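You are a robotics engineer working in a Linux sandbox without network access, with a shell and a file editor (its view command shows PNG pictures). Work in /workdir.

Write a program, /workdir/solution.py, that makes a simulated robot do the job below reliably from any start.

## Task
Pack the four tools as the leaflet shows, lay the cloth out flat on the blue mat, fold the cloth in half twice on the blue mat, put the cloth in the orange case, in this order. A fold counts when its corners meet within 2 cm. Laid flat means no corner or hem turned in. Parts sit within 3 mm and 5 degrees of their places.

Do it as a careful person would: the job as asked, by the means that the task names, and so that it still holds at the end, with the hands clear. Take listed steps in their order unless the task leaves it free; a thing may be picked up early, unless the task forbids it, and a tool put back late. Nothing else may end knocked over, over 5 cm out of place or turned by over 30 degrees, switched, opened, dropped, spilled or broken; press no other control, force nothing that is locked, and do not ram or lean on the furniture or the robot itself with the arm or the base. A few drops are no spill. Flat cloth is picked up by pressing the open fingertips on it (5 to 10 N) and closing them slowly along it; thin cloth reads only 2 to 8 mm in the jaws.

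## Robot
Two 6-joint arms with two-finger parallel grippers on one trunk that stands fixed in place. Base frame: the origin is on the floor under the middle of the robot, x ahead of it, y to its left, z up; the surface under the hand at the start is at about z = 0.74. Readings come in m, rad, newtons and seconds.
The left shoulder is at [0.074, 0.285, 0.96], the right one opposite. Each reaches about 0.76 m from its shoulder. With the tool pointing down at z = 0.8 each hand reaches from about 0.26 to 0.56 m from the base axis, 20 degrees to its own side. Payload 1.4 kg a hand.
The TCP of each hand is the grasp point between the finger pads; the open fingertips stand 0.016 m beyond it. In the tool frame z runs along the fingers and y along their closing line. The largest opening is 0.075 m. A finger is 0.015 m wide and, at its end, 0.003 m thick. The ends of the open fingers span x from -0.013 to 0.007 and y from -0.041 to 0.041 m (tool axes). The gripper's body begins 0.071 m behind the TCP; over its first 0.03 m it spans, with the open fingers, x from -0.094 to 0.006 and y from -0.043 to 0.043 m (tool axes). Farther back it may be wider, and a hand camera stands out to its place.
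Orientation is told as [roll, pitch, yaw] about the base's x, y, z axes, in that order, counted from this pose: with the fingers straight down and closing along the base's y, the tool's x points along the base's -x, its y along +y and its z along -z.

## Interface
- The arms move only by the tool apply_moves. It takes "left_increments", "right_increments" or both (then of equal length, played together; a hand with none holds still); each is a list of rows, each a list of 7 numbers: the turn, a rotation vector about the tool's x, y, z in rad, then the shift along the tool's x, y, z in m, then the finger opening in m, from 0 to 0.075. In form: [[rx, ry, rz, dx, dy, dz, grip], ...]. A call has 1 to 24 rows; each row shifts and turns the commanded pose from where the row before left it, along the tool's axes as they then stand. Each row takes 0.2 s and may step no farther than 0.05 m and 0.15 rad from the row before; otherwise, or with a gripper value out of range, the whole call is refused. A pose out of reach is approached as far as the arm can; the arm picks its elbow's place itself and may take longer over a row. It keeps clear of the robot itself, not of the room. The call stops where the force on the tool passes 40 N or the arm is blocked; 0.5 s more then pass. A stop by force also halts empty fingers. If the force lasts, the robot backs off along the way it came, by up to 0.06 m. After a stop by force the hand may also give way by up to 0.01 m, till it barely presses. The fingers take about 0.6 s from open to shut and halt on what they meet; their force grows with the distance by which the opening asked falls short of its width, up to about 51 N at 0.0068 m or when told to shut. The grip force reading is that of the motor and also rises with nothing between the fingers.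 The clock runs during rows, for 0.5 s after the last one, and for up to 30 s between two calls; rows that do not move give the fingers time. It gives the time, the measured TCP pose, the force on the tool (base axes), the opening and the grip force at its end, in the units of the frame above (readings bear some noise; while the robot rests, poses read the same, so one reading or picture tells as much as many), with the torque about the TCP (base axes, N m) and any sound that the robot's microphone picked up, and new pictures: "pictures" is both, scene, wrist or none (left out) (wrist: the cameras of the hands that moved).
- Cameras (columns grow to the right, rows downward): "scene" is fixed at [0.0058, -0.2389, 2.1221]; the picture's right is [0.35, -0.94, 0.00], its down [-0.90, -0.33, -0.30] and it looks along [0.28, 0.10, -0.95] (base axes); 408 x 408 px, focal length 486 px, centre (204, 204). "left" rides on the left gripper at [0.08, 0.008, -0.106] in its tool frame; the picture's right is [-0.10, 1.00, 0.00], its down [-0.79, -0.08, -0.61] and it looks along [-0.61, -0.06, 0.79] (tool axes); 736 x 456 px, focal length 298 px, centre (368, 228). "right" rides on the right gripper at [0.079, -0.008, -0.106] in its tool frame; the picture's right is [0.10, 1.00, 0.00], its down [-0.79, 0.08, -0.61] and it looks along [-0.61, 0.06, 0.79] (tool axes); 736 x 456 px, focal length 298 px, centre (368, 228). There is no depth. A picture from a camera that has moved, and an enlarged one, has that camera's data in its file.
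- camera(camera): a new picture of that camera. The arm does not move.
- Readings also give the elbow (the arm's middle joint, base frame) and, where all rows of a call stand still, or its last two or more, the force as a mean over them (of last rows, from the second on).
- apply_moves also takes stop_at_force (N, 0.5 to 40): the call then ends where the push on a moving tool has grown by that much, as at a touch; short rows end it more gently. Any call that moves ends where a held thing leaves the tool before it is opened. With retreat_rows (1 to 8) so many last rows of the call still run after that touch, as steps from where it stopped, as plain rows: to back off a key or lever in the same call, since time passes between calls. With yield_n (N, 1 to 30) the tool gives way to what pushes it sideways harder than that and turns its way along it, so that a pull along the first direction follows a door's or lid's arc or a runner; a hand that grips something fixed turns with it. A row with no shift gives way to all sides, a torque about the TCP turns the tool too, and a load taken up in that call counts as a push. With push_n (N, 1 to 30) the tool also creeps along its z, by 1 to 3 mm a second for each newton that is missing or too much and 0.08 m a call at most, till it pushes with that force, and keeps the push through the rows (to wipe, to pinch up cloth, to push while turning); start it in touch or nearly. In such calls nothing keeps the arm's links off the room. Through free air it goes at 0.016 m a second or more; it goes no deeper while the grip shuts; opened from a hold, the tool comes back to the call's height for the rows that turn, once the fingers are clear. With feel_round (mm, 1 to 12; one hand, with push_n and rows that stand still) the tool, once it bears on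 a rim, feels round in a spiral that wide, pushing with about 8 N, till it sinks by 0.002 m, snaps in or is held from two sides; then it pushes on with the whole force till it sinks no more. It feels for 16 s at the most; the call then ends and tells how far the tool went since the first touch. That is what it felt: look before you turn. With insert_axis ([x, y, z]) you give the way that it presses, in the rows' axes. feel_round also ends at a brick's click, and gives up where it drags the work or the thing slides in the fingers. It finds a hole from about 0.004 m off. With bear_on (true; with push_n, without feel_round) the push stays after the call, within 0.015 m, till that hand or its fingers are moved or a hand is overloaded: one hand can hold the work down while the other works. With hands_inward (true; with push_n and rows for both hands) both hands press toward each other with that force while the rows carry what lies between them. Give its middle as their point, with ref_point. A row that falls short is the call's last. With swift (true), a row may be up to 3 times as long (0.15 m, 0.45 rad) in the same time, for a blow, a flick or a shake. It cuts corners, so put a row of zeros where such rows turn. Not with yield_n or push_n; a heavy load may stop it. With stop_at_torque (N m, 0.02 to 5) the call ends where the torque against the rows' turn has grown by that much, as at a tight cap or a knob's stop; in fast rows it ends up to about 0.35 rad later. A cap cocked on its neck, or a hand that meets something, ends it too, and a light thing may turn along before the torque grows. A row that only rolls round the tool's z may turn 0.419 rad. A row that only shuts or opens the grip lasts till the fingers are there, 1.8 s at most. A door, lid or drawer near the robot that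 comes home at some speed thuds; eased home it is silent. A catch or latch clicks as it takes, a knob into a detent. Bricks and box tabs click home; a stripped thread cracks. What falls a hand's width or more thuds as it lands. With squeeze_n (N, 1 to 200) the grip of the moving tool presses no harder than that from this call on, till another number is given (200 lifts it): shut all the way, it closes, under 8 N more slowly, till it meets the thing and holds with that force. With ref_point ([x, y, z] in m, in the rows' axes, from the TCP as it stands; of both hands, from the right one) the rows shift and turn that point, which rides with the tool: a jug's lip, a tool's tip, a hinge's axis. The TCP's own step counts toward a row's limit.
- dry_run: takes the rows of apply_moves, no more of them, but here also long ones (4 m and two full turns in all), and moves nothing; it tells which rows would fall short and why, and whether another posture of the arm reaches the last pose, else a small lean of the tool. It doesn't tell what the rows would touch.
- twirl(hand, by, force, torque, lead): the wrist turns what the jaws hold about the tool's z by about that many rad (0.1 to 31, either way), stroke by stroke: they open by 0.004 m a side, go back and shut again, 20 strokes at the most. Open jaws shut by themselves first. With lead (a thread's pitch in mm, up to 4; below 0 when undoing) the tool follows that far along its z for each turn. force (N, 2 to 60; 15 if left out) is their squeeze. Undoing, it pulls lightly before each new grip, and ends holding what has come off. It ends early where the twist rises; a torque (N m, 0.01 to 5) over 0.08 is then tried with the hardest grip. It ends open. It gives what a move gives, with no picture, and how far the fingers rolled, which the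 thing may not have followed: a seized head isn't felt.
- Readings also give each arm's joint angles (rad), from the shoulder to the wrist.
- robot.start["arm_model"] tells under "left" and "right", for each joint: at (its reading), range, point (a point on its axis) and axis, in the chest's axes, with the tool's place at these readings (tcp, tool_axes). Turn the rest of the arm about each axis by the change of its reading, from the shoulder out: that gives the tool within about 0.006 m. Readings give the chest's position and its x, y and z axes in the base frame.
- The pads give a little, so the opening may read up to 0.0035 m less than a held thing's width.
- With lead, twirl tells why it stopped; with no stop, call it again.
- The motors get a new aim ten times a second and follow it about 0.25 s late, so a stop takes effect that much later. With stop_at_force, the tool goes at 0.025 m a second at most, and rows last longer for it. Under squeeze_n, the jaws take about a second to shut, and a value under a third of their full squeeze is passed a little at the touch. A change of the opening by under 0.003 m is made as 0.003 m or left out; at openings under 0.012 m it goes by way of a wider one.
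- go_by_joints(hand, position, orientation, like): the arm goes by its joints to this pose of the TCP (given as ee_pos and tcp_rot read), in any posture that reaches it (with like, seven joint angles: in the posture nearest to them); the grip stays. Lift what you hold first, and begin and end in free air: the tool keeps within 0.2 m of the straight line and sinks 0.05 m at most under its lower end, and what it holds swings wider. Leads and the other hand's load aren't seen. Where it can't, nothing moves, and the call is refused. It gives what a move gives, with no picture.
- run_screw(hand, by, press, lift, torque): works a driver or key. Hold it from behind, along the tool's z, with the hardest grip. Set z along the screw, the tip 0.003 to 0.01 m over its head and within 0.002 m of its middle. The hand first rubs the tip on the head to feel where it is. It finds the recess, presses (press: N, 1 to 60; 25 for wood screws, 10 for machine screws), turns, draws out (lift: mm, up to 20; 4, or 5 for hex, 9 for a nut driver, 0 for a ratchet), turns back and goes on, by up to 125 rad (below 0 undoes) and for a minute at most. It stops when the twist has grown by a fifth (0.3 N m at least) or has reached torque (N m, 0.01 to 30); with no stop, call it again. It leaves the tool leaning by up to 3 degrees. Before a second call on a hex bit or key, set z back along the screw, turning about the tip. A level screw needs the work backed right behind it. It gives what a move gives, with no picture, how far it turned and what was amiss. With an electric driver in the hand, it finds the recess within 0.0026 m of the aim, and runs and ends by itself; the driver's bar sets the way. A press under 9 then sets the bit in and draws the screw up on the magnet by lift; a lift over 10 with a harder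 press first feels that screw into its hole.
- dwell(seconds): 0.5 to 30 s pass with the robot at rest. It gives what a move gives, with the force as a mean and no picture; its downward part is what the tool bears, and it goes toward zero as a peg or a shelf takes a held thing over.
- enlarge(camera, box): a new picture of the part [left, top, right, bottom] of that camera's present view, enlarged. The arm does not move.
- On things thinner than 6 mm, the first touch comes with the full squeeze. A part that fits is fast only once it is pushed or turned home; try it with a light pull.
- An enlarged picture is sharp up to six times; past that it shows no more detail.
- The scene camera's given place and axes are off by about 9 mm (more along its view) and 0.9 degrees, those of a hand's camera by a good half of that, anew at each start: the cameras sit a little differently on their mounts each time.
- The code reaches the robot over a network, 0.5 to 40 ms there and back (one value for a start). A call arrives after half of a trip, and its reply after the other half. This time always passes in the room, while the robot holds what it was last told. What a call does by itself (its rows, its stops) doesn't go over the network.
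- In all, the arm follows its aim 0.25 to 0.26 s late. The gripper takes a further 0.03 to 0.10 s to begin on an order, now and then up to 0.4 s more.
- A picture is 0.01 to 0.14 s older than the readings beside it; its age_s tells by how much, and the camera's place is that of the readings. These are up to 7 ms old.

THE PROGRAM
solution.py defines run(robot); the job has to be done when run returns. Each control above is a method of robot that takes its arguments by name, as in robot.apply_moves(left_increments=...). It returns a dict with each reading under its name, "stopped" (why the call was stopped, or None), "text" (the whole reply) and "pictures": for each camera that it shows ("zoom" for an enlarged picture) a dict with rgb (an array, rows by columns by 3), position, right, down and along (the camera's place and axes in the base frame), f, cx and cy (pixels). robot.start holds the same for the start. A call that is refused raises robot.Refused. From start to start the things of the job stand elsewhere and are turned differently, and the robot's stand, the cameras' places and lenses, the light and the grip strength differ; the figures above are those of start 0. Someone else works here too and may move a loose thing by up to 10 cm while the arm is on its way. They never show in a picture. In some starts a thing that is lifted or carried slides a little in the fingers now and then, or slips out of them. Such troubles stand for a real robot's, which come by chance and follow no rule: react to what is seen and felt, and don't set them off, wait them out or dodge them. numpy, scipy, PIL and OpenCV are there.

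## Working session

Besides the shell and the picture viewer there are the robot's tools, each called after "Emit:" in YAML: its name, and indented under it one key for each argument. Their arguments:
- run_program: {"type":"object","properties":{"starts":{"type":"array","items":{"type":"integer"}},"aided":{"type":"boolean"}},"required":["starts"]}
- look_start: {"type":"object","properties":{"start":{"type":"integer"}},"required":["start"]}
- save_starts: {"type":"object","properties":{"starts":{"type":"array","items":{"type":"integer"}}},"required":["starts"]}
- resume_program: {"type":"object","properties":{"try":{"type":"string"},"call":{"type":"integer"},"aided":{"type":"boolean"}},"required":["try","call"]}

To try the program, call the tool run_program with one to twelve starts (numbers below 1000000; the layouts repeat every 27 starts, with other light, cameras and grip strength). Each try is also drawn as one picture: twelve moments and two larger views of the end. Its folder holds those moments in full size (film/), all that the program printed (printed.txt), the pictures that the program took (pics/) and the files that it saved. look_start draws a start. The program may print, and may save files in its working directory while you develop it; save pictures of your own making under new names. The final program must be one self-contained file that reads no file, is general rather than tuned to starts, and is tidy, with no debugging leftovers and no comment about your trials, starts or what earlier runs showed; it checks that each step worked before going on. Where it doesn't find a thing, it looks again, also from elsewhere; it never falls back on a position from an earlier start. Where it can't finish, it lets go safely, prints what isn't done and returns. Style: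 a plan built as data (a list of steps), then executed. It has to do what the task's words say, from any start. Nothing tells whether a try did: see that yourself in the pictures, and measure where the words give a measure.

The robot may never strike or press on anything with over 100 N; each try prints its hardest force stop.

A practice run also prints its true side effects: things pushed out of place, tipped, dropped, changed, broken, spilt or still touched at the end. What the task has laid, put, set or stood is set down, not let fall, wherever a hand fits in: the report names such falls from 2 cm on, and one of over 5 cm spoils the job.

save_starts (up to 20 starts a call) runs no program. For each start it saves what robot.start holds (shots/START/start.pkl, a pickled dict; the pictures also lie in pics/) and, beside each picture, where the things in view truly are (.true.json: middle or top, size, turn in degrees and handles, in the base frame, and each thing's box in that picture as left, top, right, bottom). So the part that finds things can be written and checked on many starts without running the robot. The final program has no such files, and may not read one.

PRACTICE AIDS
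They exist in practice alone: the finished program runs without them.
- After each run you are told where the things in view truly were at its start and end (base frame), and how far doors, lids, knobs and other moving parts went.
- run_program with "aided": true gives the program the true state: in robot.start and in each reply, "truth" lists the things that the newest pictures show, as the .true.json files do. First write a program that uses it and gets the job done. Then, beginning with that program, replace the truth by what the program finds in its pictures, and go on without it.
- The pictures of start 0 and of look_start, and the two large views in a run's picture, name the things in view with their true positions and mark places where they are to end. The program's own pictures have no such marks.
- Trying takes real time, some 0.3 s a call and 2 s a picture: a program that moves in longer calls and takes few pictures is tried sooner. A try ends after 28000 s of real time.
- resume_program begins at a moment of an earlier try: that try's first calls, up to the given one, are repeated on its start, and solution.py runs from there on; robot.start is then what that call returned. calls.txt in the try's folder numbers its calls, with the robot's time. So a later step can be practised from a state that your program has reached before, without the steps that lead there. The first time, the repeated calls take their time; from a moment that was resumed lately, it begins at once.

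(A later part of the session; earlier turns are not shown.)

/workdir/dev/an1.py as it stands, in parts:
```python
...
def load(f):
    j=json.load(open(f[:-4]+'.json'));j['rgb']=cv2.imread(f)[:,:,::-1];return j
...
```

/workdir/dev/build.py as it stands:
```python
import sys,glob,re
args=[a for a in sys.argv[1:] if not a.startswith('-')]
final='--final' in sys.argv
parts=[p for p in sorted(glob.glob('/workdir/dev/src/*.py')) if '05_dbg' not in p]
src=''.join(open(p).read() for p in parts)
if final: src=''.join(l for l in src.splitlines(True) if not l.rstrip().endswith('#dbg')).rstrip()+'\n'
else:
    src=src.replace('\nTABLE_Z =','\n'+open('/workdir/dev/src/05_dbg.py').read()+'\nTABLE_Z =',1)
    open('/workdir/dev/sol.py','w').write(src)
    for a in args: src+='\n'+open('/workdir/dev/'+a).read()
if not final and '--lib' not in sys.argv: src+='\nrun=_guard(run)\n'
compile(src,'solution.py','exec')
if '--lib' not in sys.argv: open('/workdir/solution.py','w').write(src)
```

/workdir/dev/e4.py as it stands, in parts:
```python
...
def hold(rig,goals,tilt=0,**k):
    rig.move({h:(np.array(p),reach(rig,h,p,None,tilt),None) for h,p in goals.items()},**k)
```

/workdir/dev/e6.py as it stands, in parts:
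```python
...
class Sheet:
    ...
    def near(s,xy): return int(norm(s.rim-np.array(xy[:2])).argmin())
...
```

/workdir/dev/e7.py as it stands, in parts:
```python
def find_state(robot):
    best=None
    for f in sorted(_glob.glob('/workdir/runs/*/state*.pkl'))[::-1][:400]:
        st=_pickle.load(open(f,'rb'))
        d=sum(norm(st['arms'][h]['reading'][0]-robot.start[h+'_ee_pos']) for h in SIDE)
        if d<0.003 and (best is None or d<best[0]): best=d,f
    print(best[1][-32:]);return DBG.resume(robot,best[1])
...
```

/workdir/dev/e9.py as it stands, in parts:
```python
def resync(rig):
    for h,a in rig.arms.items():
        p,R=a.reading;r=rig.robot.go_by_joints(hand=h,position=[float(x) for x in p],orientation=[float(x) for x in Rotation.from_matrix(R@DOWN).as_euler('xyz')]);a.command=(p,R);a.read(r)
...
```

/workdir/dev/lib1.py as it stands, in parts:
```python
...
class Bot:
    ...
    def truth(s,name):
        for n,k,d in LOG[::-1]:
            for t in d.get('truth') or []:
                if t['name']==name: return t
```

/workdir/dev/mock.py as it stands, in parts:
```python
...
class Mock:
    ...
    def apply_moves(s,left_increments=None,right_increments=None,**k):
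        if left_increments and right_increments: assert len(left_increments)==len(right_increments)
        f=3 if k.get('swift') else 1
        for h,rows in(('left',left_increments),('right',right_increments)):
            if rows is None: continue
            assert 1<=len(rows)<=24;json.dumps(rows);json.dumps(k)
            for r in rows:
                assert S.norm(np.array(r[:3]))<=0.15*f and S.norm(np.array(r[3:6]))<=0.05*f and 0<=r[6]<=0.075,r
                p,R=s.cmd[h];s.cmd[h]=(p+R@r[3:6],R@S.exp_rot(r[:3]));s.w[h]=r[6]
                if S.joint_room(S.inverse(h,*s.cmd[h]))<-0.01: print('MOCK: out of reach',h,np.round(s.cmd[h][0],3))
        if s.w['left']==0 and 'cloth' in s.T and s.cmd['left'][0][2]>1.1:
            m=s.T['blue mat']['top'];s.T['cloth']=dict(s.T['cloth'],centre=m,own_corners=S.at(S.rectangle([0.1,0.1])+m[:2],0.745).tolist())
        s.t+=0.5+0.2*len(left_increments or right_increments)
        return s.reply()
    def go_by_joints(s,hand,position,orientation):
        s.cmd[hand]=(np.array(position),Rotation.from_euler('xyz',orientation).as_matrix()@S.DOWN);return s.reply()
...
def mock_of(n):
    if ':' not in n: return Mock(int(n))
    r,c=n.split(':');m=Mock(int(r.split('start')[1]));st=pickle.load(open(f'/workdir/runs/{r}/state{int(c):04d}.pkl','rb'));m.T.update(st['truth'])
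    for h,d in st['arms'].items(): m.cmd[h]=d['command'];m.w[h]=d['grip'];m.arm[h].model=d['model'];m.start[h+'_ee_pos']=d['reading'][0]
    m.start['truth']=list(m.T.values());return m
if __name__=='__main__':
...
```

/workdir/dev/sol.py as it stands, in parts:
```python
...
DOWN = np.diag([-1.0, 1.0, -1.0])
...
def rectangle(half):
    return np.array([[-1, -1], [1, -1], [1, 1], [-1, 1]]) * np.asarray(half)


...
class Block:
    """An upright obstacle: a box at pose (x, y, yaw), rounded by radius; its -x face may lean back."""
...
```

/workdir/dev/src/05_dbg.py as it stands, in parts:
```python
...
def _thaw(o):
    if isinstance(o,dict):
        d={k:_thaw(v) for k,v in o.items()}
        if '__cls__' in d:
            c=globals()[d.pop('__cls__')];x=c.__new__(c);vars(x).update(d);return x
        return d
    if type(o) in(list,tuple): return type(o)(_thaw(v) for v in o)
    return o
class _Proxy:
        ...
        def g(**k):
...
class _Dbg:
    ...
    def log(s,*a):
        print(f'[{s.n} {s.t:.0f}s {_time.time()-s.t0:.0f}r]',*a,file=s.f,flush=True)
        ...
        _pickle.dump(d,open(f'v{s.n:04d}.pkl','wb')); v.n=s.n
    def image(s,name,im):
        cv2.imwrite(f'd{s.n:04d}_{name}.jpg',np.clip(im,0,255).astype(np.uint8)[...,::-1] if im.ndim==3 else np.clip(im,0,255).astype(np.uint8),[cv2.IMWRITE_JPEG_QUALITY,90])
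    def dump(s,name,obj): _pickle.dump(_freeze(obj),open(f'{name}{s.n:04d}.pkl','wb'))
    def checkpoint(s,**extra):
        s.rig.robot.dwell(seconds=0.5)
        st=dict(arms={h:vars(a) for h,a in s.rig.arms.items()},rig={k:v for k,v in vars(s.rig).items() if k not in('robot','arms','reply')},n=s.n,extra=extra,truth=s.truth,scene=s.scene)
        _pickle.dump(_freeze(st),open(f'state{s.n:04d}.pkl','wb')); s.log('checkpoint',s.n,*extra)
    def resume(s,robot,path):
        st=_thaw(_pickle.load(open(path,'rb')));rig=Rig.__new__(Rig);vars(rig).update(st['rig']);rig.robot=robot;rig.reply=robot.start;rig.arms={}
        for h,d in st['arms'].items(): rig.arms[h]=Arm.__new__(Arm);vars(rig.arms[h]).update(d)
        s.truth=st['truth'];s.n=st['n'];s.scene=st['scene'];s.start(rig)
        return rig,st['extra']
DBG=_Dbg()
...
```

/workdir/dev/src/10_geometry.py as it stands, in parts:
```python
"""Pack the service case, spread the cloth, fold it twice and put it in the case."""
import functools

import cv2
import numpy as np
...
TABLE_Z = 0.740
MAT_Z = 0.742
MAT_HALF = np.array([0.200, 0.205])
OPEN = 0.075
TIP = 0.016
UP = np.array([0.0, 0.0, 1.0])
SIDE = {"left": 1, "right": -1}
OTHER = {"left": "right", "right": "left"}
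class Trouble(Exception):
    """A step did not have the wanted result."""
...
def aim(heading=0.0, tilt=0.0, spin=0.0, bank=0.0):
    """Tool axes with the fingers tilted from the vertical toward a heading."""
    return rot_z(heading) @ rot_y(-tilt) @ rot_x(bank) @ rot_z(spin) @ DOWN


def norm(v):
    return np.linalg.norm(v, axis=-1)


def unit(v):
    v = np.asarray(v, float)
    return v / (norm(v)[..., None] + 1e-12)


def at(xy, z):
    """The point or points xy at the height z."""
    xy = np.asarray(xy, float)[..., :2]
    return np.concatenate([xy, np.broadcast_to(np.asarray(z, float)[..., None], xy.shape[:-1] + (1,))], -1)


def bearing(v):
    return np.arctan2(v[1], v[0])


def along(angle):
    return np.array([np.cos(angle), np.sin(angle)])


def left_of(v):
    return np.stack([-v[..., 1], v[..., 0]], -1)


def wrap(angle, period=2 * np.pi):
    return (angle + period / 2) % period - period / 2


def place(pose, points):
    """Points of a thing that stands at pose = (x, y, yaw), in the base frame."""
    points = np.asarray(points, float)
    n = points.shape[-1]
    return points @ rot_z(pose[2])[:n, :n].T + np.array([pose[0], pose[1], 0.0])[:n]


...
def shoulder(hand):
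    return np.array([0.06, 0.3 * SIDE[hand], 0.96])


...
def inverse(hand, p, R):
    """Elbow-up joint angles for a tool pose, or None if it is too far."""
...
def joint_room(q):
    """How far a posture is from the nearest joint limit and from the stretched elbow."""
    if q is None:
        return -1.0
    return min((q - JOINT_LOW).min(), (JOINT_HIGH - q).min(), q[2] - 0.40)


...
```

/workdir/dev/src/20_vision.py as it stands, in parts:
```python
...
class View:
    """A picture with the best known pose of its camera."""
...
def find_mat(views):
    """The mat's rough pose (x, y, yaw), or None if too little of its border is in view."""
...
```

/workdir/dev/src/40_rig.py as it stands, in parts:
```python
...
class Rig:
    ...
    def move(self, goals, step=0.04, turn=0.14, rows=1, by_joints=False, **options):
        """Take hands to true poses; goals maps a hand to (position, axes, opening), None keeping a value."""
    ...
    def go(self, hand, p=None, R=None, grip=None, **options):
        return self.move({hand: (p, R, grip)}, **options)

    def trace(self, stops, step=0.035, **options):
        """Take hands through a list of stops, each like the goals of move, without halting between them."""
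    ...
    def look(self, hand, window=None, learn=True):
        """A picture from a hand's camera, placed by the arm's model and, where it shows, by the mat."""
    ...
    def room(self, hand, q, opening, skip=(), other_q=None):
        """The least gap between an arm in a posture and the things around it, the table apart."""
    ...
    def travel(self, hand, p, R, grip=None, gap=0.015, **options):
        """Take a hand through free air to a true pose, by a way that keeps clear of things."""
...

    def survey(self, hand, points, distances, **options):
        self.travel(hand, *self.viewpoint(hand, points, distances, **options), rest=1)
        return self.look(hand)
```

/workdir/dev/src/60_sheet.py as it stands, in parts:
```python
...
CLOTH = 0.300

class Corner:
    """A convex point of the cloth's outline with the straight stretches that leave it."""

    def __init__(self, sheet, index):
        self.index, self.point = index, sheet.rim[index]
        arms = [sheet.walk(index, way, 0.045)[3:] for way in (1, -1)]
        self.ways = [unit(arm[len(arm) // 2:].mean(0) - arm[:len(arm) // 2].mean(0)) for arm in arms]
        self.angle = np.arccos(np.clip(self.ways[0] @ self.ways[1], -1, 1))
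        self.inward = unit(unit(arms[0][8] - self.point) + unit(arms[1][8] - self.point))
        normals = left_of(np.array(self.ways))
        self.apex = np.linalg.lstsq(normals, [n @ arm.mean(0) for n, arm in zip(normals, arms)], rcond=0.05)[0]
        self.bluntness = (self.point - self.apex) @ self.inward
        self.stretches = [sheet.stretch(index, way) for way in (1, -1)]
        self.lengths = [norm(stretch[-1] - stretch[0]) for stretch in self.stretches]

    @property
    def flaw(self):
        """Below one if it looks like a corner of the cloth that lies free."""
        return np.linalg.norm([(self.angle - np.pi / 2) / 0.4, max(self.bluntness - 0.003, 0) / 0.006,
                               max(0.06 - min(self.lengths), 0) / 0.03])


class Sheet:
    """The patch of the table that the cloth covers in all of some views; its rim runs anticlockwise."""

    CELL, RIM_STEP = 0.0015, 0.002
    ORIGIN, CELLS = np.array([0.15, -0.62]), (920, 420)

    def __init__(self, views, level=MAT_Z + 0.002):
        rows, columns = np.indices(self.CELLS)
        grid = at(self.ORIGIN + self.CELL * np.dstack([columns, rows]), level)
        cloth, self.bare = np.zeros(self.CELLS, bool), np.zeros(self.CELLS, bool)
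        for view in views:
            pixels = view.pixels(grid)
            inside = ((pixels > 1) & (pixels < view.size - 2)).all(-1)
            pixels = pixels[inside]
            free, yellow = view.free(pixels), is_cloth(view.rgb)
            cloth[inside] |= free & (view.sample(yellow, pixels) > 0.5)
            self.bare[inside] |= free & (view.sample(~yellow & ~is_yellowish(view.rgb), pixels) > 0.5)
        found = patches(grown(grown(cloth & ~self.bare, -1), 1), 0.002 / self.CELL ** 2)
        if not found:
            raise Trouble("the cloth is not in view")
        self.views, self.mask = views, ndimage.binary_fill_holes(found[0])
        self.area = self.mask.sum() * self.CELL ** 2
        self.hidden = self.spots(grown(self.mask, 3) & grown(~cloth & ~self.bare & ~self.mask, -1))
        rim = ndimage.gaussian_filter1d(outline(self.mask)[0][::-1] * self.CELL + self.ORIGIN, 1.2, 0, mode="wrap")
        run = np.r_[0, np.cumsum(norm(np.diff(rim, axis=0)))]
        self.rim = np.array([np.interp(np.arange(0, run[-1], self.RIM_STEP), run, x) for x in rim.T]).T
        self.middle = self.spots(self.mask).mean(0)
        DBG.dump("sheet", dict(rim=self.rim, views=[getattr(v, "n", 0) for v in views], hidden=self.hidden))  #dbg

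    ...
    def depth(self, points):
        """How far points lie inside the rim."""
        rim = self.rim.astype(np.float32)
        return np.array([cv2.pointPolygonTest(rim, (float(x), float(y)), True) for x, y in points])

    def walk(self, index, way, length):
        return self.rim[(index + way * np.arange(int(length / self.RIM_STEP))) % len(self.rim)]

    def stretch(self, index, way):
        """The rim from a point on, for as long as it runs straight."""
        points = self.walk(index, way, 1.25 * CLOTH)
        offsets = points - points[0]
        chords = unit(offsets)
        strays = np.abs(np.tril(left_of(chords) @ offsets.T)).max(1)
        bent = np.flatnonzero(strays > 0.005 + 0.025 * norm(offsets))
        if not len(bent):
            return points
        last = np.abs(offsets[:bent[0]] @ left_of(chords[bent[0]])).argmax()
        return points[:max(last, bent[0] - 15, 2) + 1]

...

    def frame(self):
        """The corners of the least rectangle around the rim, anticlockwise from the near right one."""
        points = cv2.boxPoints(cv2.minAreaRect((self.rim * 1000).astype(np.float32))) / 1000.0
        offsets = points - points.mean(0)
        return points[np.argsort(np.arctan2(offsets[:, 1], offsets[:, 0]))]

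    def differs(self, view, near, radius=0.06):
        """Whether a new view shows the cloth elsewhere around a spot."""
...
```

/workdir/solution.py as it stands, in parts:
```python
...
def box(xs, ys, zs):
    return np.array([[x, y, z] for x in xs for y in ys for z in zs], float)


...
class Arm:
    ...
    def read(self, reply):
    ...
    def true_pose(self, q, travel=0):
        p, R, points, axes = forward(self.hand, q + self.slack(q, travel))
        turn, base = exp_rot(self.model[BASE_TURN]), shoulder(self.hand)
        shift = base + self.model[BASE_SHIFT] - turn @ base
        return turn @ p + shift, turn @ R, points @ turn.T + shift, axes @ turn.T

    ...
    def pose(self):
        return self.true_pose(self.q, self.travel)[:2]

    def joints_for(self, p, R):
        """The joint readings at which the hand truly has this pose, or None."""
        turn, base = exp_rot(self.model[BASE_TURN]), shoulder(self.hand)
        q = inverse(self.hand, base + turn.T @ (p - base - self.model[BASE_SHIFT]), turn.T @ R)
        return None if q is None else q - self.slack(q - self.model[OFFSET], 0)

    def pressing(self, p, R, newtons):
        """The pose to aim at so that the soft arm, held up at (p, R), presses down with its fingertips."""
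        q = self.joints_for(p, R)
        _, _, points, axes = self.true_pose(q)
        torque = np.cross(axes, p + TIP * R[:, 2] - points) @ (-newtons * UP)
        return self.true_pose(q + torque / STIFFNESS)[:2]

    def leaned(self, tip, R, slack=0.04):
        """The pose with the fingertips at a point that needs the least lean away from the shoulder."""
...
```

View /workdir/dev/m1.png

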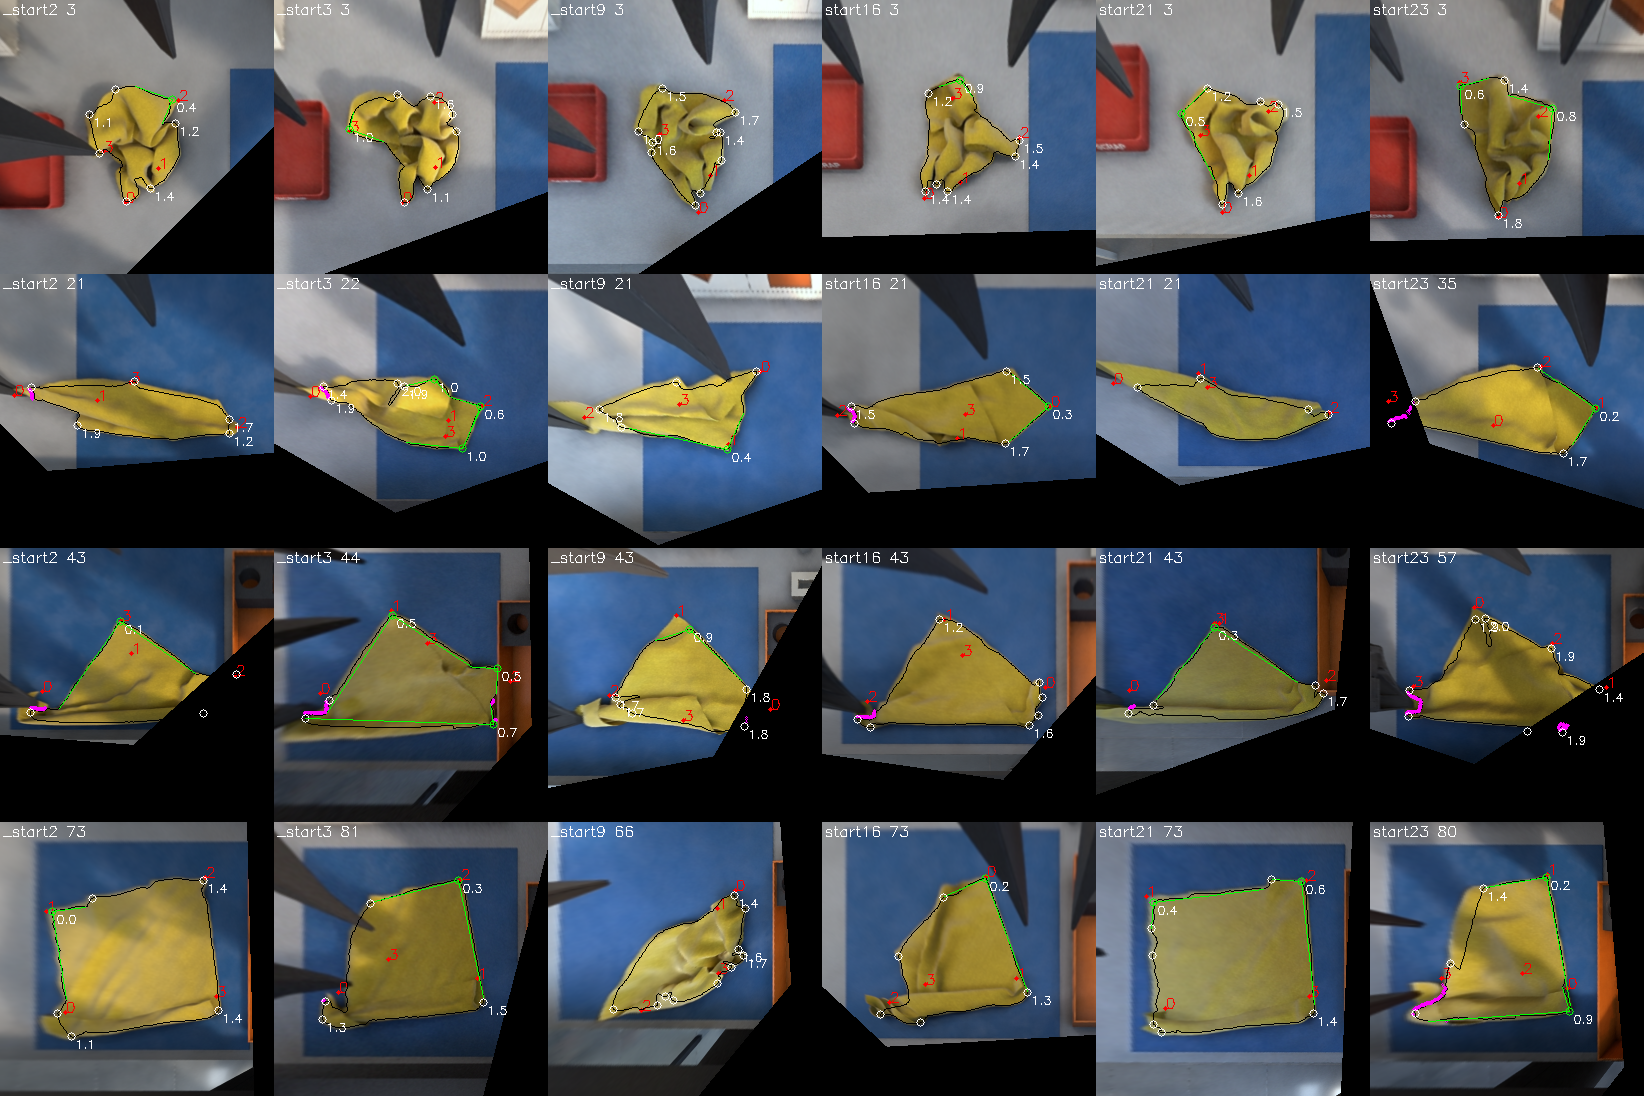

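```bash
cd /workdir/dev; python - <<'E'
s=open('src/60_sheet.py').read()
i=s.index('class Corner');j=s.index('class Sheet')
s=s[:i]+'''class Corner:
    """A convex point of the cloth's outline; its flaw is below one if it looks like a free corner."""

    def __init__(self, sheet, index):
        self.index, self.point = index, sheet.rim[index]
        self.stretches = [sheet.stretch(index, way) for way in (1, -1)]
        self.lengths = [norm(stretch[-1] - stretch[0]) for stretch in self.stretches]
        self.inward = unit(sum(unit(sheet.walk(index, way, 0.03)[-1] - self.point) for way in (1, -1)))
        fits = [self.fitted([sheet.walk(index, way, reach)[3:] for way in (1, -1)]) for reach in (0.045, 0.08)]
        self.flaw, self.angle, self.apex = min(fits, key=lambda fit: fit[0])

    def fitted(self, arms):
        ways = np.array([unit(arm[len(arm) // 2:].mean(0) - arm[:len(arm) // 2].mean(0)) for arm in arms])
        angle = np.arccos(np.clip(ways[0] @ ways[1], -1, 1))
        gaps = [normal @ (arm.mean(0) - self.point) for normal, arm in zip(left_of(ways), arms)]
        apex = self.point + np.linalg.lstsq(left_of(ways), gaps, rcond=0.1)[0]
        bluntness = (self.point - apex) @ self.inward
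        flaws = (angle - np.pi / 2) / 0.4, max(bluntness - 0.003, 0) / 0.008, max(0.06 - min(self.lengths), 0) / 0.03
        return np.linalg.norm(flaws), angle, apex


'''+s[j:]
s=s.replace("strays > 0.005 + 0.025 * norm(offsets)","strays > 0.008 + 0.03 * norm(offsets)").replace("max(last, bent[0] - 15, 2)","max(last, bent[0] - 20, 2)")
s=s.replace('''    def frame(self):''','''    def footing(self, tips, sideways, reach=0.03):
        """The least shift that puts fingertips, lying along sideways, wholly on the cloth."""
        ends = np.vstack([tips + 0.007 * sideways, tips - 0.007 * sideways])
        shifts = box(*[np.arange(-reach, reach + 1e-6, 0.002)] * 2, (0,))[:, :2]
        depth = self.depth(ends + shifts[:, None]).min(1)
        return shifts[(norm(shifts) + 6 * np.maximum(0.006 - depth, 0)).argmin()]

    def frame(self):''')
s=s.replace('''        rim = self.rim.astype(np.float32)
        return np.array([cv2.pointPolygonTest(rim, (float(x), float(y)), True) for x, y in points])''','''        cells = (np.asarray(points) - self.ORIGIN) / self.CELL
        return ndimage.map_coordinates(self.depths, [cells[..., 1], cells[..., 0]], order=1, mode="nearest")''')
s=s.replace('''        self.hidden =''','''        inside, outside = (cv2.distanceTransform(m.astype(np.uint8), cv2.DIST_L2, 5) for m in (self.mask, ~self.mask))
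        self.depths = (inside - outside) * self.CELL
        self.hidden =''')
open('src/60_sheet.py','w').write(s)
E
cat > src/70_cloth.py <<'E'
# ------------------------------------------------------- handling the cloth

HEM, SIDE_INSET = 0.008, 0.014
PINCH_TRIES = ((0.040, 8.5), (0.048, 10.0), (0.058, 10.0))


class Pinch:
    """A place to take the cloth. At a hem the fingers close along inward, at a tip across it."""

    def __init__(self, hand, spot, inward, wide_side, at_hem=True):
        self.hand, self.spot, self.inward, self.wide_side, self.at_hem = hand, spot, inward, wide_side, at_hem
        self.closing = inward if at_hem else left_of(inward)

    def poses(self, rig, sheet, width, **options):
        """Poses with both open fingertips on the cloth, and the postures for them, the best first."""
        choices = [(abs(turn) + 0.7 * abs(tilt) - 0.2 * along(heading + turn) @ self.wide_side, heading + turn, tilt)
                   for heading in bearing(self.closing) + np.array([-np.pi, np.pi]) / 2
                   for turn in np.arange(-4, 5) * (0.17 if self.at_hem else 0.35) for tilt in np.arange(-7, 8) * 0.08]
        middle = self.spot + self.inward * (width / 2 + HEM if self.at_hem else width / 2)
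        for _, heading, tilt in sorted(choices):
            R = aim(heading, tilt)
            if joint_room(rig.arms[self.hand].joints_for(at(middle, MAT_Z) - TIP * R[:, 2], R)) < 0:
                continue
            tips = middle + np.outer([-0.5, 0.5], R[:2, 1]) * (width + 0.003)
            tip = at(middle + sheet.footing(tips, along(heading), 0.024 if self.at_hem else 0.01),
                     MAT_Z + 0.0075 * abs(np.sin(tilt)))
            postures = [rig.fits(self.hand, p - TIP * R[:, 2], R, width, gap=0.006, slack=0.04, **options)
                        for p in (tip, tip + 0.04 * UP, tip + self.draw(R, width))]
            if all(q is not None for q in postures):
                yield tip - TIP * R[:, 2], R, postures[0]

    def draw(self, R, width):
        """The hand's shift while it closes, which leaves the inner finger and the cloth under it at rest."""
        return self.at_hem * np.sign(R[:2, 1] @ self.inward) * R[:, 1] * width / 2


def plan_pinches(rig, sheet, pinches):
    """Poses for one pinch, or for two at once, by hand; None if there are none."""
    width = PINCH_TRIES[0][0]
    first = pinches[0]
    for p, R, q in itertools.islice(first.poses(rig, sheet, width, skip=tuple(x.hand for x in pinches[1:])), 0, 40, 13):
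        if len(pinches) == 1:
            return {first.hand: (p, R)}
        for other_p, other_R, _ in pinches[1].poses(rig, sheet, width, other_q=q):
            return {first.hand: (p, R), pinches[1].hand: (other_p, other_R)}
    return None


def take_cloth(rig, sheet, pinches, poses=None, least=0.0006):
    """Pinch the cloth and lift it a little. Gives, by hand, the spot of the cloth that the fingertips hold."""
    poses = poses or plan_pinches(rig, sheet, pinches)
    if poses is None:
        raise Trouble("the cloth lies where the hands cannot pinch it")
    pinches, held = {pinch.hand: pinch for pinch in pinches}, {}
    for attempt, (width, force) in enumerate(PINCH_TRIES):
        if attempt:
            found = {hand: next(pinches[hand].poses(rig, sheet, width), None) for hand in poses}
            if not all(found.values()):
                break
            poses = {hand: pose[:2] for hand, pose in found.items()}
        rig.gather({hand: (p + 0.04 * UP, R, width) for hand, (p, R) in poses.items()})
        for hand, (p, R) in poses.items():
            if sheet.differs(rig.look(hand, learn=False), p[:2]):
                raise Trouble("the cloth has been moved")
        ends = {hand: (p + pinches[hand].draw(R, width), R) for hand, (p, R) in poses.items()}
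        rig.trace([{hand: (p + 0.004 * UP, R, None) for hand, (p, R) in poses.items()},
                   {hand: (*rig.arms[hand].pressing(p, R, force), None) for hand, (p, R) in poses.items()}],
                  step=0.014, rest=1)
        DBG.log("pressed", {h: np.round((rig.arms[h].pose[0] - poses[h][0]) * 1000).tolist() for h in poses})  #dbg
        shut = {hand: (*rig.arms[hand].pressing(p, R, force), 0.0) for hand, (p, R) in ends.items()}
        for _ in range(3):
            if rig.move(shut, rows=7, rest=3):
                break
        DBG.log("shut", {h: (rig.arms[h].opening, np.round((rig.arms[h].pose[0] - ends[h][0]) * 1000).tolist()) for h in poses})  #dbg
        tips = {hand: rig.arms[hand].tip[:2] for hand in poses}
        for _ in range(2):
            if rig.move({hand: (p + 0.025 * UP, R, 0.0) for hand, (p, R) in ends.items()}, step=0.02, rest=1):
                break
        DBG.log("PINCH", attempt, {h: (rig.arms[h].opening, pinches[h].at_hem, round(np.degrees(bearing(-R[:2, 0]))), round(np.degrees(np.arccos(-R[2, 2]))), np.round(p[:2], 3).tolist()) for h, (p, R) in poses.items()})  #dbg
        for hand in poses: rig.look(hand, learn=False)  #dbg
        held.update({hand: tips[hand] for hand in poses if rig.arms[hand].opening > least})
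        poses = {hand: pose for hand, pose in poses.items() if hand not in held}
        if not poses:
            return held
    raise Trouble("the cloth could not be pinched")


def carry_cloth(rig, stops, step=0.035, **options):
    """Take the cloth through stops, each giving a hand its fingertips' place and the axes it should keep near."""
    goals = [{hand: (*rig.arms[hand].leaned(np.asarray(tip), R), None) for hand, (tip, R) in stop.items()}
             for stop in stops]
    for goal in goals:
        postures = {hand: rig.arms[hand].joints_for(p, R) for hand, (p, R, _) in goal.items()}
        gap = min(rig.room(hand, q, 0.0, other_q=postures.get(OTHER[hand])) for hand, q in postures.items())
        if gap < 0.003: DBG.log("tight", round(gap, 3), {h: np.round(g[0], 3).tolist() for h, g in goal.items()})  #dbg
        if gap < -0.012:
            raise Trouble("no room to carry the cloth")
    for _ in range(3):
        done = rig.trace(goals, step, **options)
        if not all(rig.arms[hand].holds_cloth for hand in stops[0]):
            raise Trouble("the cloth slipped out of the fingers")
        if done:
            return
        gaps = [sum(norm(p - rig.arms[hand].pose[0]) for hand, (p, _, _) in goal.items()) for goal in goals]
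        goals = goals[min(int(np.argmin(gaps)) + 1, len(goals) - 1):]
    raise Trouble("the arms were stopped while they carried the cloth")


def release_cloth(rig, hands, outward, sweep=0.035):
    """Open so that the inner finger stays and then brushes the pinched hem out flat."""
    stops = []
    for shift, rise in ((0.02, 0.0), (0.02 + sweep, 0.002), (0.025 + sweep, 0.06)):
        stops.append({hand: (*rig.arms[hand].leaned(rig.arms[hand].tip + at(shift * outward, rise),
                                                    rig.arms[hand].pose[1]), 0.04) for hand in hands})
    rig.move(stops[0], rows=4, rest=1)
    rig.trace(stops[1:], step=0.018)
    DBG.cloth("released")  #dbg


def put_cloth_down(rig):
    """Lower whatever the hands still hold of the cloth onto the mat and let go."""
    for hand, arm in rig.arms.items():
        if arm.holds_cloth:
            near_mat = np.clip(arm.tip[:2], rig.mat[:2] - [0.08, 0.12], rig.mat[:2] + [0.12, 0.2])
            stops = np.linspace(arm.tip, at(near_mat if arm.tip[2] > 0.82 else arm.tip, MAT_Z + 0.02), 5)[1:]
            if not rig.arms[OTHER[hand]].holds_cloth and arm.tip[2] > 0.82:
                rig.park(OTHER[hand])
            rig.trace([{hand: (*arm.leaned(tip, aim(bearing(-arm.pose[1][:2, 0]))), None)} for tip in stops])
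            rig.go(hand, grip=0.03, rest=1)
            rig.go(hand, *arm.leaned(arm.tip + 0.07 * UP, arm.pose[1]))


def complete_sheet(rig, views, hands):
    """The cloth's outline, with more views of whatever part of it is hidden."""
    sheet = Sheet(views)
    for _ in range(2):
        if len(sheet.hidden) < 12:
            break
        spots = at(sheet.hidden[::len(sheet.hidden) // 12], MAT_Z)
        hand = min(hands, key=lambda h: norm(spots.mean(0) - shoulder(h)))
        sheet = Sheet(sheet.views + [rig.survey(hand, spots, (0.25, 0.45), upright=2)])
    return sheet


def watch_mat(rig):
    """The cloth's outline as both hands see it from above the mat's near side."""
    middle = 0.8 * rig.mat[1]
    rig.gather({hand: (*arm.leaned(np.array([0.29, middle + 0.1 * SIDE[hand], 1.0]), aim()), 0.0)
                for hand, arm in rig.arms.items()}, rest=1)
    views = [rig.look(hand) for hand in SIDE]
    try:
        return complete_sheet(rig, views, SIDE)
    except Trouble:
        return find_cloth(rig)


def find_cloth(rig):
    """Look for the cloth beside the mat and on it."""
    rig.park("right")
    for shift in ([0.0, 0.33], [0.0, 0.05], [0.1, 0.45], [-0.05, 0.55]):
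        view = rig.survey("left", patch_of_table(rig.mat[:2] + shift, 0.15, 0.17), (0.3, 0.5), upright=2)
        try:
            rough = Sheet([view])
        except Trouble:
            continue
        spots = at(rough.rim[::len(rough.rim) // 20], MAT_Z)
        return complete_sheet(rig, [view, rig.survey("left", spots, (0.3, 0.5), upright=2, away_from=[view.p])], ["left"])
    raise Trouble("the cloth is nowhere to be seen")


def patch_of_table(middle, half_x, half_y):
    spots = at(middle, MAT_Z) + box(np.linspace(-half_x, half_x, 5), np.linspace(-half_y, half_y, 5), (0,))
    return spots[spots[:, 0] > 0.19]


def cloth_site(rig):
    """Where the open cloth's middle should be: on the mat, and in reach of both hands."""
    play = MAT_HALF - CLOTH / 2 - 0.014
    return np.clip([0.41, max(0.0, rig.mat[1] + 0.02 - max(rig.mat[1], 0) / 2)], rig.mat[:2] - play, rig.mat[:2] + play)


def hang_and_lay(rig, span, depth, end, way):
    """Stretch the cloth between the hands, let it hang free, and draw it along x till the hands are at end."""
    tips = {hand: arm.tip for hand, arm in rig.arms.items()}
    middle, line = (tips["left"] + tips["right"]) / 2, (tips["left"] - tips["right"])[:2]
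    turn = wrap(np.pi / 2 - bearing(line))
    axes = {hand: arm.pose[1] for hand, arm in rig.arms.items()}
    headings = {hand: bearing(-R[:2, 0]) for hand, R in axes.items()}
    start = np.clip(end[0] - way * (depth + 0.035), 0.235, rig.mat[0] + 0.21)
    top = MAT_Z + depth + 0.06

    def stop(point, share):
        across = along(bearing(line) + share * turn) * (norm(line) + share * (span - norm(line))) / 2
        return {hand: (point + SIDE[hand] * at(across, 0.0), aim(headings[hand] + share * turn)) for hand in SIDE}

    hung = np.array([start, end[1], top])
    rising = [stop(at(middle + (hung - middle) * u ** 2, middle[2] + (top - middle[2]) * np.sin(u * np.pi / 2)),
                   min(1.0, 1.3 * u)) for u in np.linspace(0.1, 1, 8)]
    carry_cloth(rig, rising, rest=3)
    DBG.cloth("hung")  #dbg
    falling = [stop(np.array([start + (end[0] - start) * (0.55 * np.sin(a) + 0.45 * a / (np.pi / 2)), end[1],
                              MAT_Z + 0.008 + (depth + 0.02) * np.cos(a)]), 1.0)
               for a in np.array([0.1, 0.3, 0.5, 0.7, 0.85, 0.95, 1.0]) * np.pi / 2]
    carry_cloth(rig, falling, step=0.03)
    DBG.cloth("laid")  #dbg
    release_cloth(rig, SIDE, np.array([way, 0.0]))


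def draw_out(rig, sheet, tried):
    """Hang the cloth from a tip and draw it out: a corner trails. Take the edge there too and lay the cloth spread."""
    rig.park("right")
    tips = sorted(sheet.corners(), key=lambda c: min(c.flaw, 0.9 + 0.5 * c.angle) - 8 * norm(c.point - sheet.middle)
                  + sum(norm(c.point - spot) < 0.03 for spot in tried))
    for tip in tips:
        pinch = Pinch("left", tip.point, tip.inward, -tip.inward, at_hem=False)
        poses = plan_pinches(rig, sheet, [pinch])
        if poses:
            break
    else:
        raise Trouble("no tip of the cloth is in reach")
    tried.append(tip.point)
    take_cloth(rig, sheet, [pinch], poses)
    left = rig.arms["left"]
    x, y = max(rig.mat[0] - 0.04, 0.36), max(rig.mat[1] - 0.1, -0.05)
    heading = wrap(bearing(-left.pose[1][:2, 0]))
    stops = [((left.tip[0], left.tip[1], 0.86), heading), (((left.tip[0] + x) / 2, left.tip[1], 1.02), heading / 2),
             ((x, (left.tip[1] + y) / 2, 1.15), 0.0), ((x, y, 1.19), -0.3), ((x, y - 0.06, 1.18), -0.3)]
    carry_cloth(rig, [{"left": (tip, aim(heading))} for tip, heading in stops], rest=2)
    stops = [((x, y + 0.05, 1.12), 0.0), ((x, y + 0.2, 1.01), 0.5), ((x, y + 0.32, 0.87), 1.1), ((x, y + 0.41, 0.77), 1.5)]
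    carry_cloth(rig, [{"left": (tip, aim(heading))} for tip, heading in stops])
    DBG.cloth("drawn")  #dbg

    patch = patch_of_table([x, y + 0.08], 0.09, 0.12)
    view = rig.survey("right", patch, (0.25, 0.45), upright=2)
    sheet = Sheet([view, rig.survey("right", patch, (0.25, 0.45), upright=2, away_from=[view.p])])
    tail = Corner(sheet, int(norm(sheet.rim - left.tip[:2]).argmax()))
    edge = max(tail.stretches, key=len)
    spot = edge[np.clip(len(edge) - 8, 20, 38)] if len(edge) > 20 else tail.point
    inward = unit(unit(left.tip[:2] - spot) + left_of(unit(edge[-1] - edge[0])) * (1 if edge is tail.stretches[0] else -1))
    spot = take_cloth(rig, sheet, [Pinch("right", spot, inward, -inward, at_hem=False)])["right"]
    site = cloth_site(rig)
    span = min(norm(left.tip - at(spot, MAT_Z)), 0.38)
    DBG.log("span", span)  #dbg
    hang_and_lay(rig, span, 0.25, np.array([0.315, rig.mat[1] + 0.04]), -1)
    return np.array([1.0, 0.0])


def hem_pinches(ends, at_corners):
    """The two ways to share out the ends of an edge, which has the cloth on its left, between the hands."""
    ahead = unit(ends[1] - ends[0])
    spots = [end + way * ahead * (SIDE_INSET if at_corner else 0.025)
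             for end, at_corner, way in zip(ends, at_corners, (1, -1))]
    shares = [("right", "left"), ("left", "right")][::1 if ahead[1] > 0 else -1]
    return [sorted((Pinch(hand, spot, left_of(ahead), way * ahead) for hand, spot, way in zip(hands, spots, (1, -1))),
                   key=lambda pinch: -pinch.spot[0]) for hands in shares[:1 if abs(ahead[1]) > 0.6 else 2]]


def free_edges(sheet, trailing):
    """Straight stretches from free corners, likeliest to be a whole edge first: (ends, which are corners)."""
    corners = sheet.corners()
    hindmost = (sheet.rim @ trailing).max()
    edges = []
    for corner in (c for c in corners if c.flaw < 1.8):
        for way, stretch, length in zip((1, -1), corner.stretches, corner.lengths):
            other = min(corners, key=lambda c: norm(c.point - stretch[-1]))
            whole = norm(other.point - stretch[-1]) < 0.03 and other.flaw < 1.5 and length > 0.25
            end = other.point if whole else stretch[min(len(stretch), int(CLOTH / sheet.RIM_STEP)) - 1]
            behind = [hindmost - point @ trailing for point in (corner.point, end)]
            worth = min(length, CLOTH) + 0.03 * whole - 0.03 * corner.flaw - 0.7 * behind[0] - 0.15 * behind[1]
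            if 0.14 < length < 1.12 * CLOTH:
                edges.append((worth, [corner.point, end][::way], [True, whole][::way]))
    return [edge[1:] for edge in sorted(edges, key=lambda edge: -edge[0]) if edge[0] > 0.03]


def lay_by_edge(rig, sheet, trailing):
    """Lift the cloth by both ends of an edge and lay it on its site. Gives the side that trailed, or None."""
    for ends, at_corners in free_edges(sheet, trailing)[:5]:
        for pinches in hem_pinches(ends, at_corners):
            poses = plan_pinches(rig, sheet, pinches)
            if poses is None:
                continue
            DBG.log("edge", np.round(ends, 3).tolist(), at_corners)  #dbg
            held = take_cloth(rig, sheet, pinches, poses)
            line, inward = held["left"] - held["right"], pinches[0].inward
            way = np.sign(left_of(line) @ inward)
            hem = np.mean([(spot - ends[0]) @ inward for spot in held.values()])
            span = norm(line) + 0.004 + all(at_corners) * np.clip(CLOTH - norm(ends[1] - ends[0]), 0, 0.02)
            hang_and_lay(rig, span, CLOTH - hem, cloth_site(rig) + [way * (CLOTH / 2 - hem), 0], way)
            return np.array([-way, 0.0])
    return None


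def lies_flat(rig, sheet):
    """Whether the outline is the whole square, on the mat and turned like it."""
    frame = sheet.frame()
    sides = np.roll(frame, -1, 0) - frame
    gaps = [norm(sheet.rim - corner).min() for corner in frame]
    spill = (np.abs(place((0, 0, -rig.mat[2]), sheet.rim - rig.mat[:2])) - MAT_HALF).max()
    DBG.log("flat?", np.round(norm(sides), 3), np.round(gaps, 3), round(sheet.area / CLOTH ** 2, 3), round(spill, 3), round(bearing(sides[0]), 2))  #dbg
    return (norm(sides).min() > 0.96 * CLOTH and max(gaps) < 0.018 and sheet.area > 0.93 * CLOTH ** 2
            and spill < 0.003 and abs(wrap(bearing(sides[0]), np.pi / 2)) < 0.2)


def flatten(rig, sheet=None, trailing=None):
    tried = []
    sheet = sheet or find_cloth(rig)
    for _ in range(10):
        if lies_flat(rig, sheet):
            return sheet
        try:
            trailing = None if trailing is None else lay_by_edge(rig, sheet, trailing)
            if trailing is None:
                trailing = draw_out(rig, sheet, tried)
        except Trouble as trouble:
            DBG.log("TROUBLE", trouble)  #dbg
            put_cloth_down(rig)
        sheet = watch_mat(rig)
        DBG.checkpoint(sheet_views=[v.n for v in sheet.views], trailing=trailing)  #dbg
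    raise Trouble("the cloth does not lie flat")


def fold_over(rig, sheet, pinches, edge, target, least=0.0006):
    """Pinch an edge (its two ends) and lay it on the opposite one."""
    held = take_cloth(rig, sheet, pinches, least=least)
    ahead, goal_ahead = unit(edge[1] - edge[0]), unit(target[1] - target[0])
    inward = pinches[0].inward
    outward = left_of(goal_ahead) * np.sign(left_of(goal_ahead) @ inward)
    goals = {hand: target.mean(0) + goal_ahead * ((spot - edge.mean(0)) @ ahead) - outward * ((spot - edge[0]) @ inward)
             for hand, spot in held.items()}
    turn = wrap(bearing(goal_ahead) - bearing(ahead))
    headings = {hand: bearing(-rig.arms[hand].pose[1][:2, 0]) for hand in held}
    height = 0.42 * np.mean([norm(goals[hand] - held[hand]) for hand in held])
    floor = MAT_Z + (0.010 if len(held) == 2 else 0.018)
    stops = [{hand: (at(held[hand] + (goals[hand] - held[hand]) * (1 - np.cos(a)) / 2, floor + height * np.sin(a)),
                     aim(headings[hand] + turn * a / np.pi)) for hand in held}
             for a in np.linspace(0.2, 1, 9) * np.pi]
    carry_cloth(rig, stops, step=0.025)
    DBG.cloth("folded")  #dbg
    for hand in held: rig.look(hand, learn=False)  #dbg
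    release_cloth(rig, held, outward)


def fold_once(rig, sheet):
    frame = sheet.frame()
    fold_over(rig, sheet, hem_pinches(frame[1:3], [True, True])[0], frame[1:3], frame[[0, 3]])
    return watch_mat(rig)


def fold_again(rig, sheet):
    frame = sheet.frame()
    edge, target = frame[[2, 3]], frame[[1, 0]]
    rig.park("right")
    pinch = Pinch("left", edge.mean(0), left_of(unit(edge[1] - edge[0])), np.array([1.0, 0.0]))
    fold_over(rig, sheet, [pinch], edge, target)
    return watch_mat(rig)


E
python - <<'E'
def sub(f,a,b):
    f='/workdir/dev/'+f;s=open(f).read();assert s.count(a)==1,(f,a,s.count(a));open(f,'w').write(s.replace(a,b))
sub('src/10_geometry.py','import functools\n','import functools\nimport itertools\n')
sub('src/40_rig.py','''    def survey(self''','''    def gather(self, goals, **options):
        """Take hands through free air to true poses, together if their direct ways are clear."""
        starts = {hand: inverse(hand, *self.arms[hand].command) for hand in goals}
        ends = {hand: self.arms[hand].joints_for(p, R) for hand, (p, R, _) in goals.items()}
        if len(goals) == 2 and all(q is not None for q in [*starts.values(), *ends.values()]):
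            gaps = []
            for u in np.linspace(0, 1, 13):
                q = {hand: starts[hand] + u * (ends[hand] - starts[hand]) for hand in goals}
                gaps.append(min(min(self.room(hand, q[hand], OPEN / 2, other_q=q[OTHER[hand]]),
                                    self.arms[hand].true_pose(q[hand])[0][2] - TABLE_Z - 0.03) for hand in goals))
            if min(gaps) > min(0.015, gaps[0] - 0.003, gaps[-1] - 0.003):
                return self.move(goals, by_joints=True, **options)
        order = sorted(goals, key=lambda hand: -self.room(hand, ends[hand], OPEN / 2))
        if len(goals) == 2 and self.room(order[0], ends[order[0]], OPEN / 2) < 0.005:
            self.park(order[1])
        for hand in order:
            self.travel(hand, *goals[hand], **options)

    def park(self, hand):
        self.travel(hand, np.array([0.3, 0.42 * SIDE[hand], 1.0]), aim(0.3 * SIDE[hand], 0.3))

    def survey(self''')
sub('src/05_dbg.py','''    def image(s''','''    def cloth(s,tag):
        c=s.truth.get('cloth')
        if c: s.log('cloth',tag,(np.array(c['own_corners'])*1000).round().astype(int).tolist(),c['lies_open'],c['top_z'])
    def image(s''')
sub('src/05_dbg.py',"name}{s.n:04d}.pkl','wb'))\n    def checkpoint","name}{s.n:04d}.pkl','wb'))\n    def checkpoint")
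E
cat > e11.py <<'E'
def run(robot):
    rig,_=find_state(robot);DBG.n-=1;resync(rig)
    sheet=watch_mat(rig)
    sheet=flatten(rig,sheet,np.array([1.0,0]))
    sheet=fold_once(rig,sheet);DBG.checkpoint()
    sheet=fold_again(rig,sheet);DBG.checkpoint()
E
python build.py e3.py e4.py e5.py e6.py e7.py e9.py e11.py && python - <<'E'
s=open('/workdir/solution.py').read();print(s.count('class Sheet'))
E
```

```text
2
```

```bash
cd /workdir/dev; cat > x0.py <<'E'
import glob as _glob
def cached(rig,robot):
    for f in sorted(_glob.glob('/workdir/runs/*/calib*.pkl'))[::-1]+_glob.glob('/workdir/runs/011_start*/state0028.pkl'):
        st=_thaw(_pickle.load(open(f,'rb')))
        if np.allclose(st['scene']['position'],robot.start['pictures']['scene']['position']):
            for h,a in rig.arms.items():
                for k in('model','spread','sightings'): setattr(a,k,st['arms'][h][k])
            rig.mat=st['rig']['mat'];DBG.truth.update({**st['truth'],**DBG.truth});return True
def find_state(robot):
    best=None
    for f in sorted(_glob.glob('/workdir/runs/*/state*.pkl'))[::-1][:600]:
        st=_pickle.load(open(f,'rb'))
        d=sum(norm(st['arms'][h]['reading'][0]-robot.start[h+'_ee_pos']) for h in SIDE)+abs(st.get('t',robot.start['time_s'])-robot.start['time_s'])*0.002
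        if d<0.003 and (best is None or d<best[0]): best=d,f
    print(best[1][-32:]);return DBG.resume(robot,best[1])
def resync(rig):
    for h,a in rig.arms.items():
        p,R=a.reading;r=rig.robot.go_by_joints(hand=h,position=[float(x) for x in p],orientation=[float(x) for x in Rotation.from_matrix(R@DOWN).as_euler('xyz')]);a.command=(p,R);a.read(r)
def blocks(rig):
    T=DBG.truth;l=T['case leaflet'];rig.blocks['leaflet']=Block([*l['centre'][:2],np.radians(l['yaw']+90)],(0.0965,0.21),1.005,lean=0.4)
    rig.blocks['case']=Block([*T['service case']['centre'][:2],0],(0.143,0.106),0.776)
VIEWS=[[0.41, 0.04, 0.9, 0.27, 0.5, -0.08],[0.35, 0.15, 0.9, 1.16, 0.52, 0.67],[0.36, 0.34, 0.89, -0.09, -0.21, 0.6],[0.3, 0.19, 0.95, 1.44, -0.1, 0.42],[0.5, 0.26, 0.95, 0.73, 0.24, 0.95],[0.39, 0.3, 0.9, 1.43, 0.63, -0.62]]
def park0(rig,h): rig.go(h,[0.3,0.42*SIDE[h],1.0],aim(0.3*SIDE[h],0.3),by_joints=True)
def calibrate0(rig,robot,hands=('right','left')):
    rig.mat=m=find_mat([View(robot.start['pictures'][c]) for c in('scene','left','right')])
    if DBG.truth: rig.mat=m=np.r_[DBG.truth['blue mat']['top'][:2],0]
    for h in SIDE: rig.look(h)
    park0(rig,'left')
    for h in hands:
        s=SIDE[h]
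        for c in VIEWS:
            rig.go(h,[c[0]+0.5*(m[0]-0.41),m[1]*0.8+s*c[1],c[2]],aim(-s*c[3],c[4],-s*c[5]),by_joints=True,rest=1)
            rig.look(h)
        if h!=hands[-1]: park0(rig,h)
    DBG.dump('calib',dict(arms={h:vars(a) for h,a in rig.arms.items()},rig=dict(mat=rig.mat),truth=DBG.truth,scene=dict(position=DBG.scene['position'])))
E
python - <<'E'
def sub(f,a,b):
    f='/workdir/dev/'+f;s=open(f).read();assert s.count(a)==1,(f,a,s.count(a));open(f,'w').write(s.replace(a,b))
sub('src/05_dbg.py',"n=s.n,extra=extra,truth=s.truth,scene=s.scene)","n=s.n,t=s.t,extra=extra,truth=s.truth,scene=dict(position=s.scene['position']))")
s=open('/workdir/dev/mock.py').read()
i=s.index("        if s.w['left']==0 and");j=s.index("        s.t+=0.5+0.2")
s=s[:i]+"        s.cloth()\n"+s[j:]
s=s.replace("    def go_by_joints",'''    def cloth(s):
        tip={h:s.cmd[h][0]+0.016*s.cmd[h][1][:,2] for h in S.SIDE};st=s.__dict__.setdefault('held',{})
        if 'cloth' not in s.T: return
        def put(c): s.T['cloth']=dict(s.T['cloth'],own_corners=S.at(np.array(c),0.744).tolist())
        C=np.array(s.T['cloth']['own_corners'])[:,:2];gone=[h for h in st if s.w[h]>0]
        for h in S.SIDE:
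            if s.w[h]==0 and tip[h][2]<0.76 and h not in st: st[h]=[tip[h],0]
            if h in st: st[h][1]=max(st[h][1],tip[h][2]);s.top=max(getattr(s,'top',0),tip[h][2])
        if list(st)==['left'] and s.w['left']==0 and st['left'][1]>1.1 and tip['left'][2]<0.8: put(tip['left'][:2]+[[0,0],[0.06,-0.33],[0,-0.39],[-0.06,-0.33]])
        if gone:
            mid=sum(tip[h] for h in gone)[:2]/len(gone);d=mid-sum(st[h][0] for h in gone)[:2]/len(gone);lo,hi=C.min(0),C.max(0);c=(lo+hi)/2
            if len(gone)==2 and st['left'][1]>1.1: put(mid+[[-0.02,0.2],[-0.02,-0.2],[0.18,0],[0.18,0.001]])
            elif len(gone)==2 and getattr(s,'stage',0)==0: put(mid+S.rectangle([0.15,0.15])+[0.125 if mid[0]<0.4 else -0.125,0]);s.stage=1
            elif getattr(s,'stage',0) in(1,2):
                k=int(abs(d[1])>abs(d[0]));(lo if d[k]>0 else hi)[k]=c[k];put((lo+hi)/2+S.rectangle((hi-lo)/2));s.stage+=1
            elif getattr(s,'stage',0)==3: put(np.array(s.T['service case']['centre'][:2])+[-0.037,0]+S.rectangle([0.075,0.075]))
            st.clear()
    def go_by_joints''')
s=s.replace("m.start['truth']=list(m.T.values());return m","m.start['time_s']=m.t=st.get('t',0);m.start['truth']=list(m.T.values());return m")
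open('/workdir/dev/mock.py','w').write(s)
E
python build.py x0.py e11.py && python mock.py 012_start21:75; grep -v -E "register|viewp" /tmp/mock/dbg.txt | cut -c1-220 | tail -40
```

```text
r/runs/012_start21/state0075.pkl
EXC Trouble('the cloth does not lie flat') [70, 1404, 1325]
012_start21:75 sim 212 cpu 7
[151 110s 3r] flat? [0.149 0.149 0.149 0.149] [0.001 0.003 0.003 0.003] 0.247 0.204 0.01
[151 110s 4r] travel right 17 0.057 0.015
[152 112s 5r] TROUBLE no tip of the cloth is in reach
[155 116s 5r] travel left 13 0.062 0.015
[163 127s 5r] checkpoint 163 sheet_views trailing
[163 127s 5r] flat? [0.15 0.15 0.15 0.15] [0.002 0.004 0.003 0.004] 0.247 0.204 0.0
[163 127s 5r] travel right 17 0.057 0.015
[164 129s 5r] TROUBLE no tip of the cloth is in reach
[167 133s 5r] travel left 13 0.062 0.015
[175 144s 5r] checkpoint 175 sheet_views trailing
[175 144s 5r] flat? [0.151 0.149 0.151 0.149] [0.002 0.003 0.003 0.003] 0.25 0.203 0.0
[175 144s 5r] travel right 17 0.057 0.015
[176 146s 5r] TROUBLE no tip of the cloth is in reach
[179 150s 5r] travel left 13 0.062 0.015
[187 161s 6r] checkpoint 187 sheet_views trailing
[187 161s 6r] flat? [0.15 0.15 0.15 0.15] [0.002 0.003 0.003 0.003] 0.251 0.205 0.0
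[187 161s 6r] travel right 17 0.057 0.015
[188 163s 6r] TROUBLE no tip of the cloth is in reach
[191 167s 6r] travel left 13 0.062 0.015
[199 178s 6r] checkpoint 199 sheet_views trailing
[199 178s 6r] flat? [0.151 0.149 0.151 0.149] [0.002 0.003 0.003 0.003] 0.251 0.204 -0.0
[199 178s 6r] travel right 17 0.057 0.015
[200 180s 6r] TROUBLE no tip of the cloth is in reach
[203 184s 6r] travel left 13 0.062 0.015
[211 195s 6r] checkpoint 211 sheet_views trailing
[211 195s 6r] flat? [0.15  0.151 0.15  0.151] [0.002 0.003 0.004 0.004] 0.252 0.205 -0.0
[211 195s 6r] travel right 17 0.057 0.015
[212 197s 7r] TROUBLE no tip of the cloth is in reach
[215 201s 7r] travel left 13 0.062 0.015
[223 212s 7r] checkpoint 223 sheet_views trailing
[223 212s 7r] Traceback (most recent call last):
  File "/workdir/solution.py", line 70, in run
    try: f(robot)
         ~^^^^^^^
  File "/workdir/solution.py", line 1404, in run
    sheet=flatten(rig,sheet,np.array([1.0,0]))
  File "/workdir/solution.py", line 1325, in flatten
    raise Trouble("the cloth does not lie flat")
<run_path>.Trouble: the cloth does not lie flat
```

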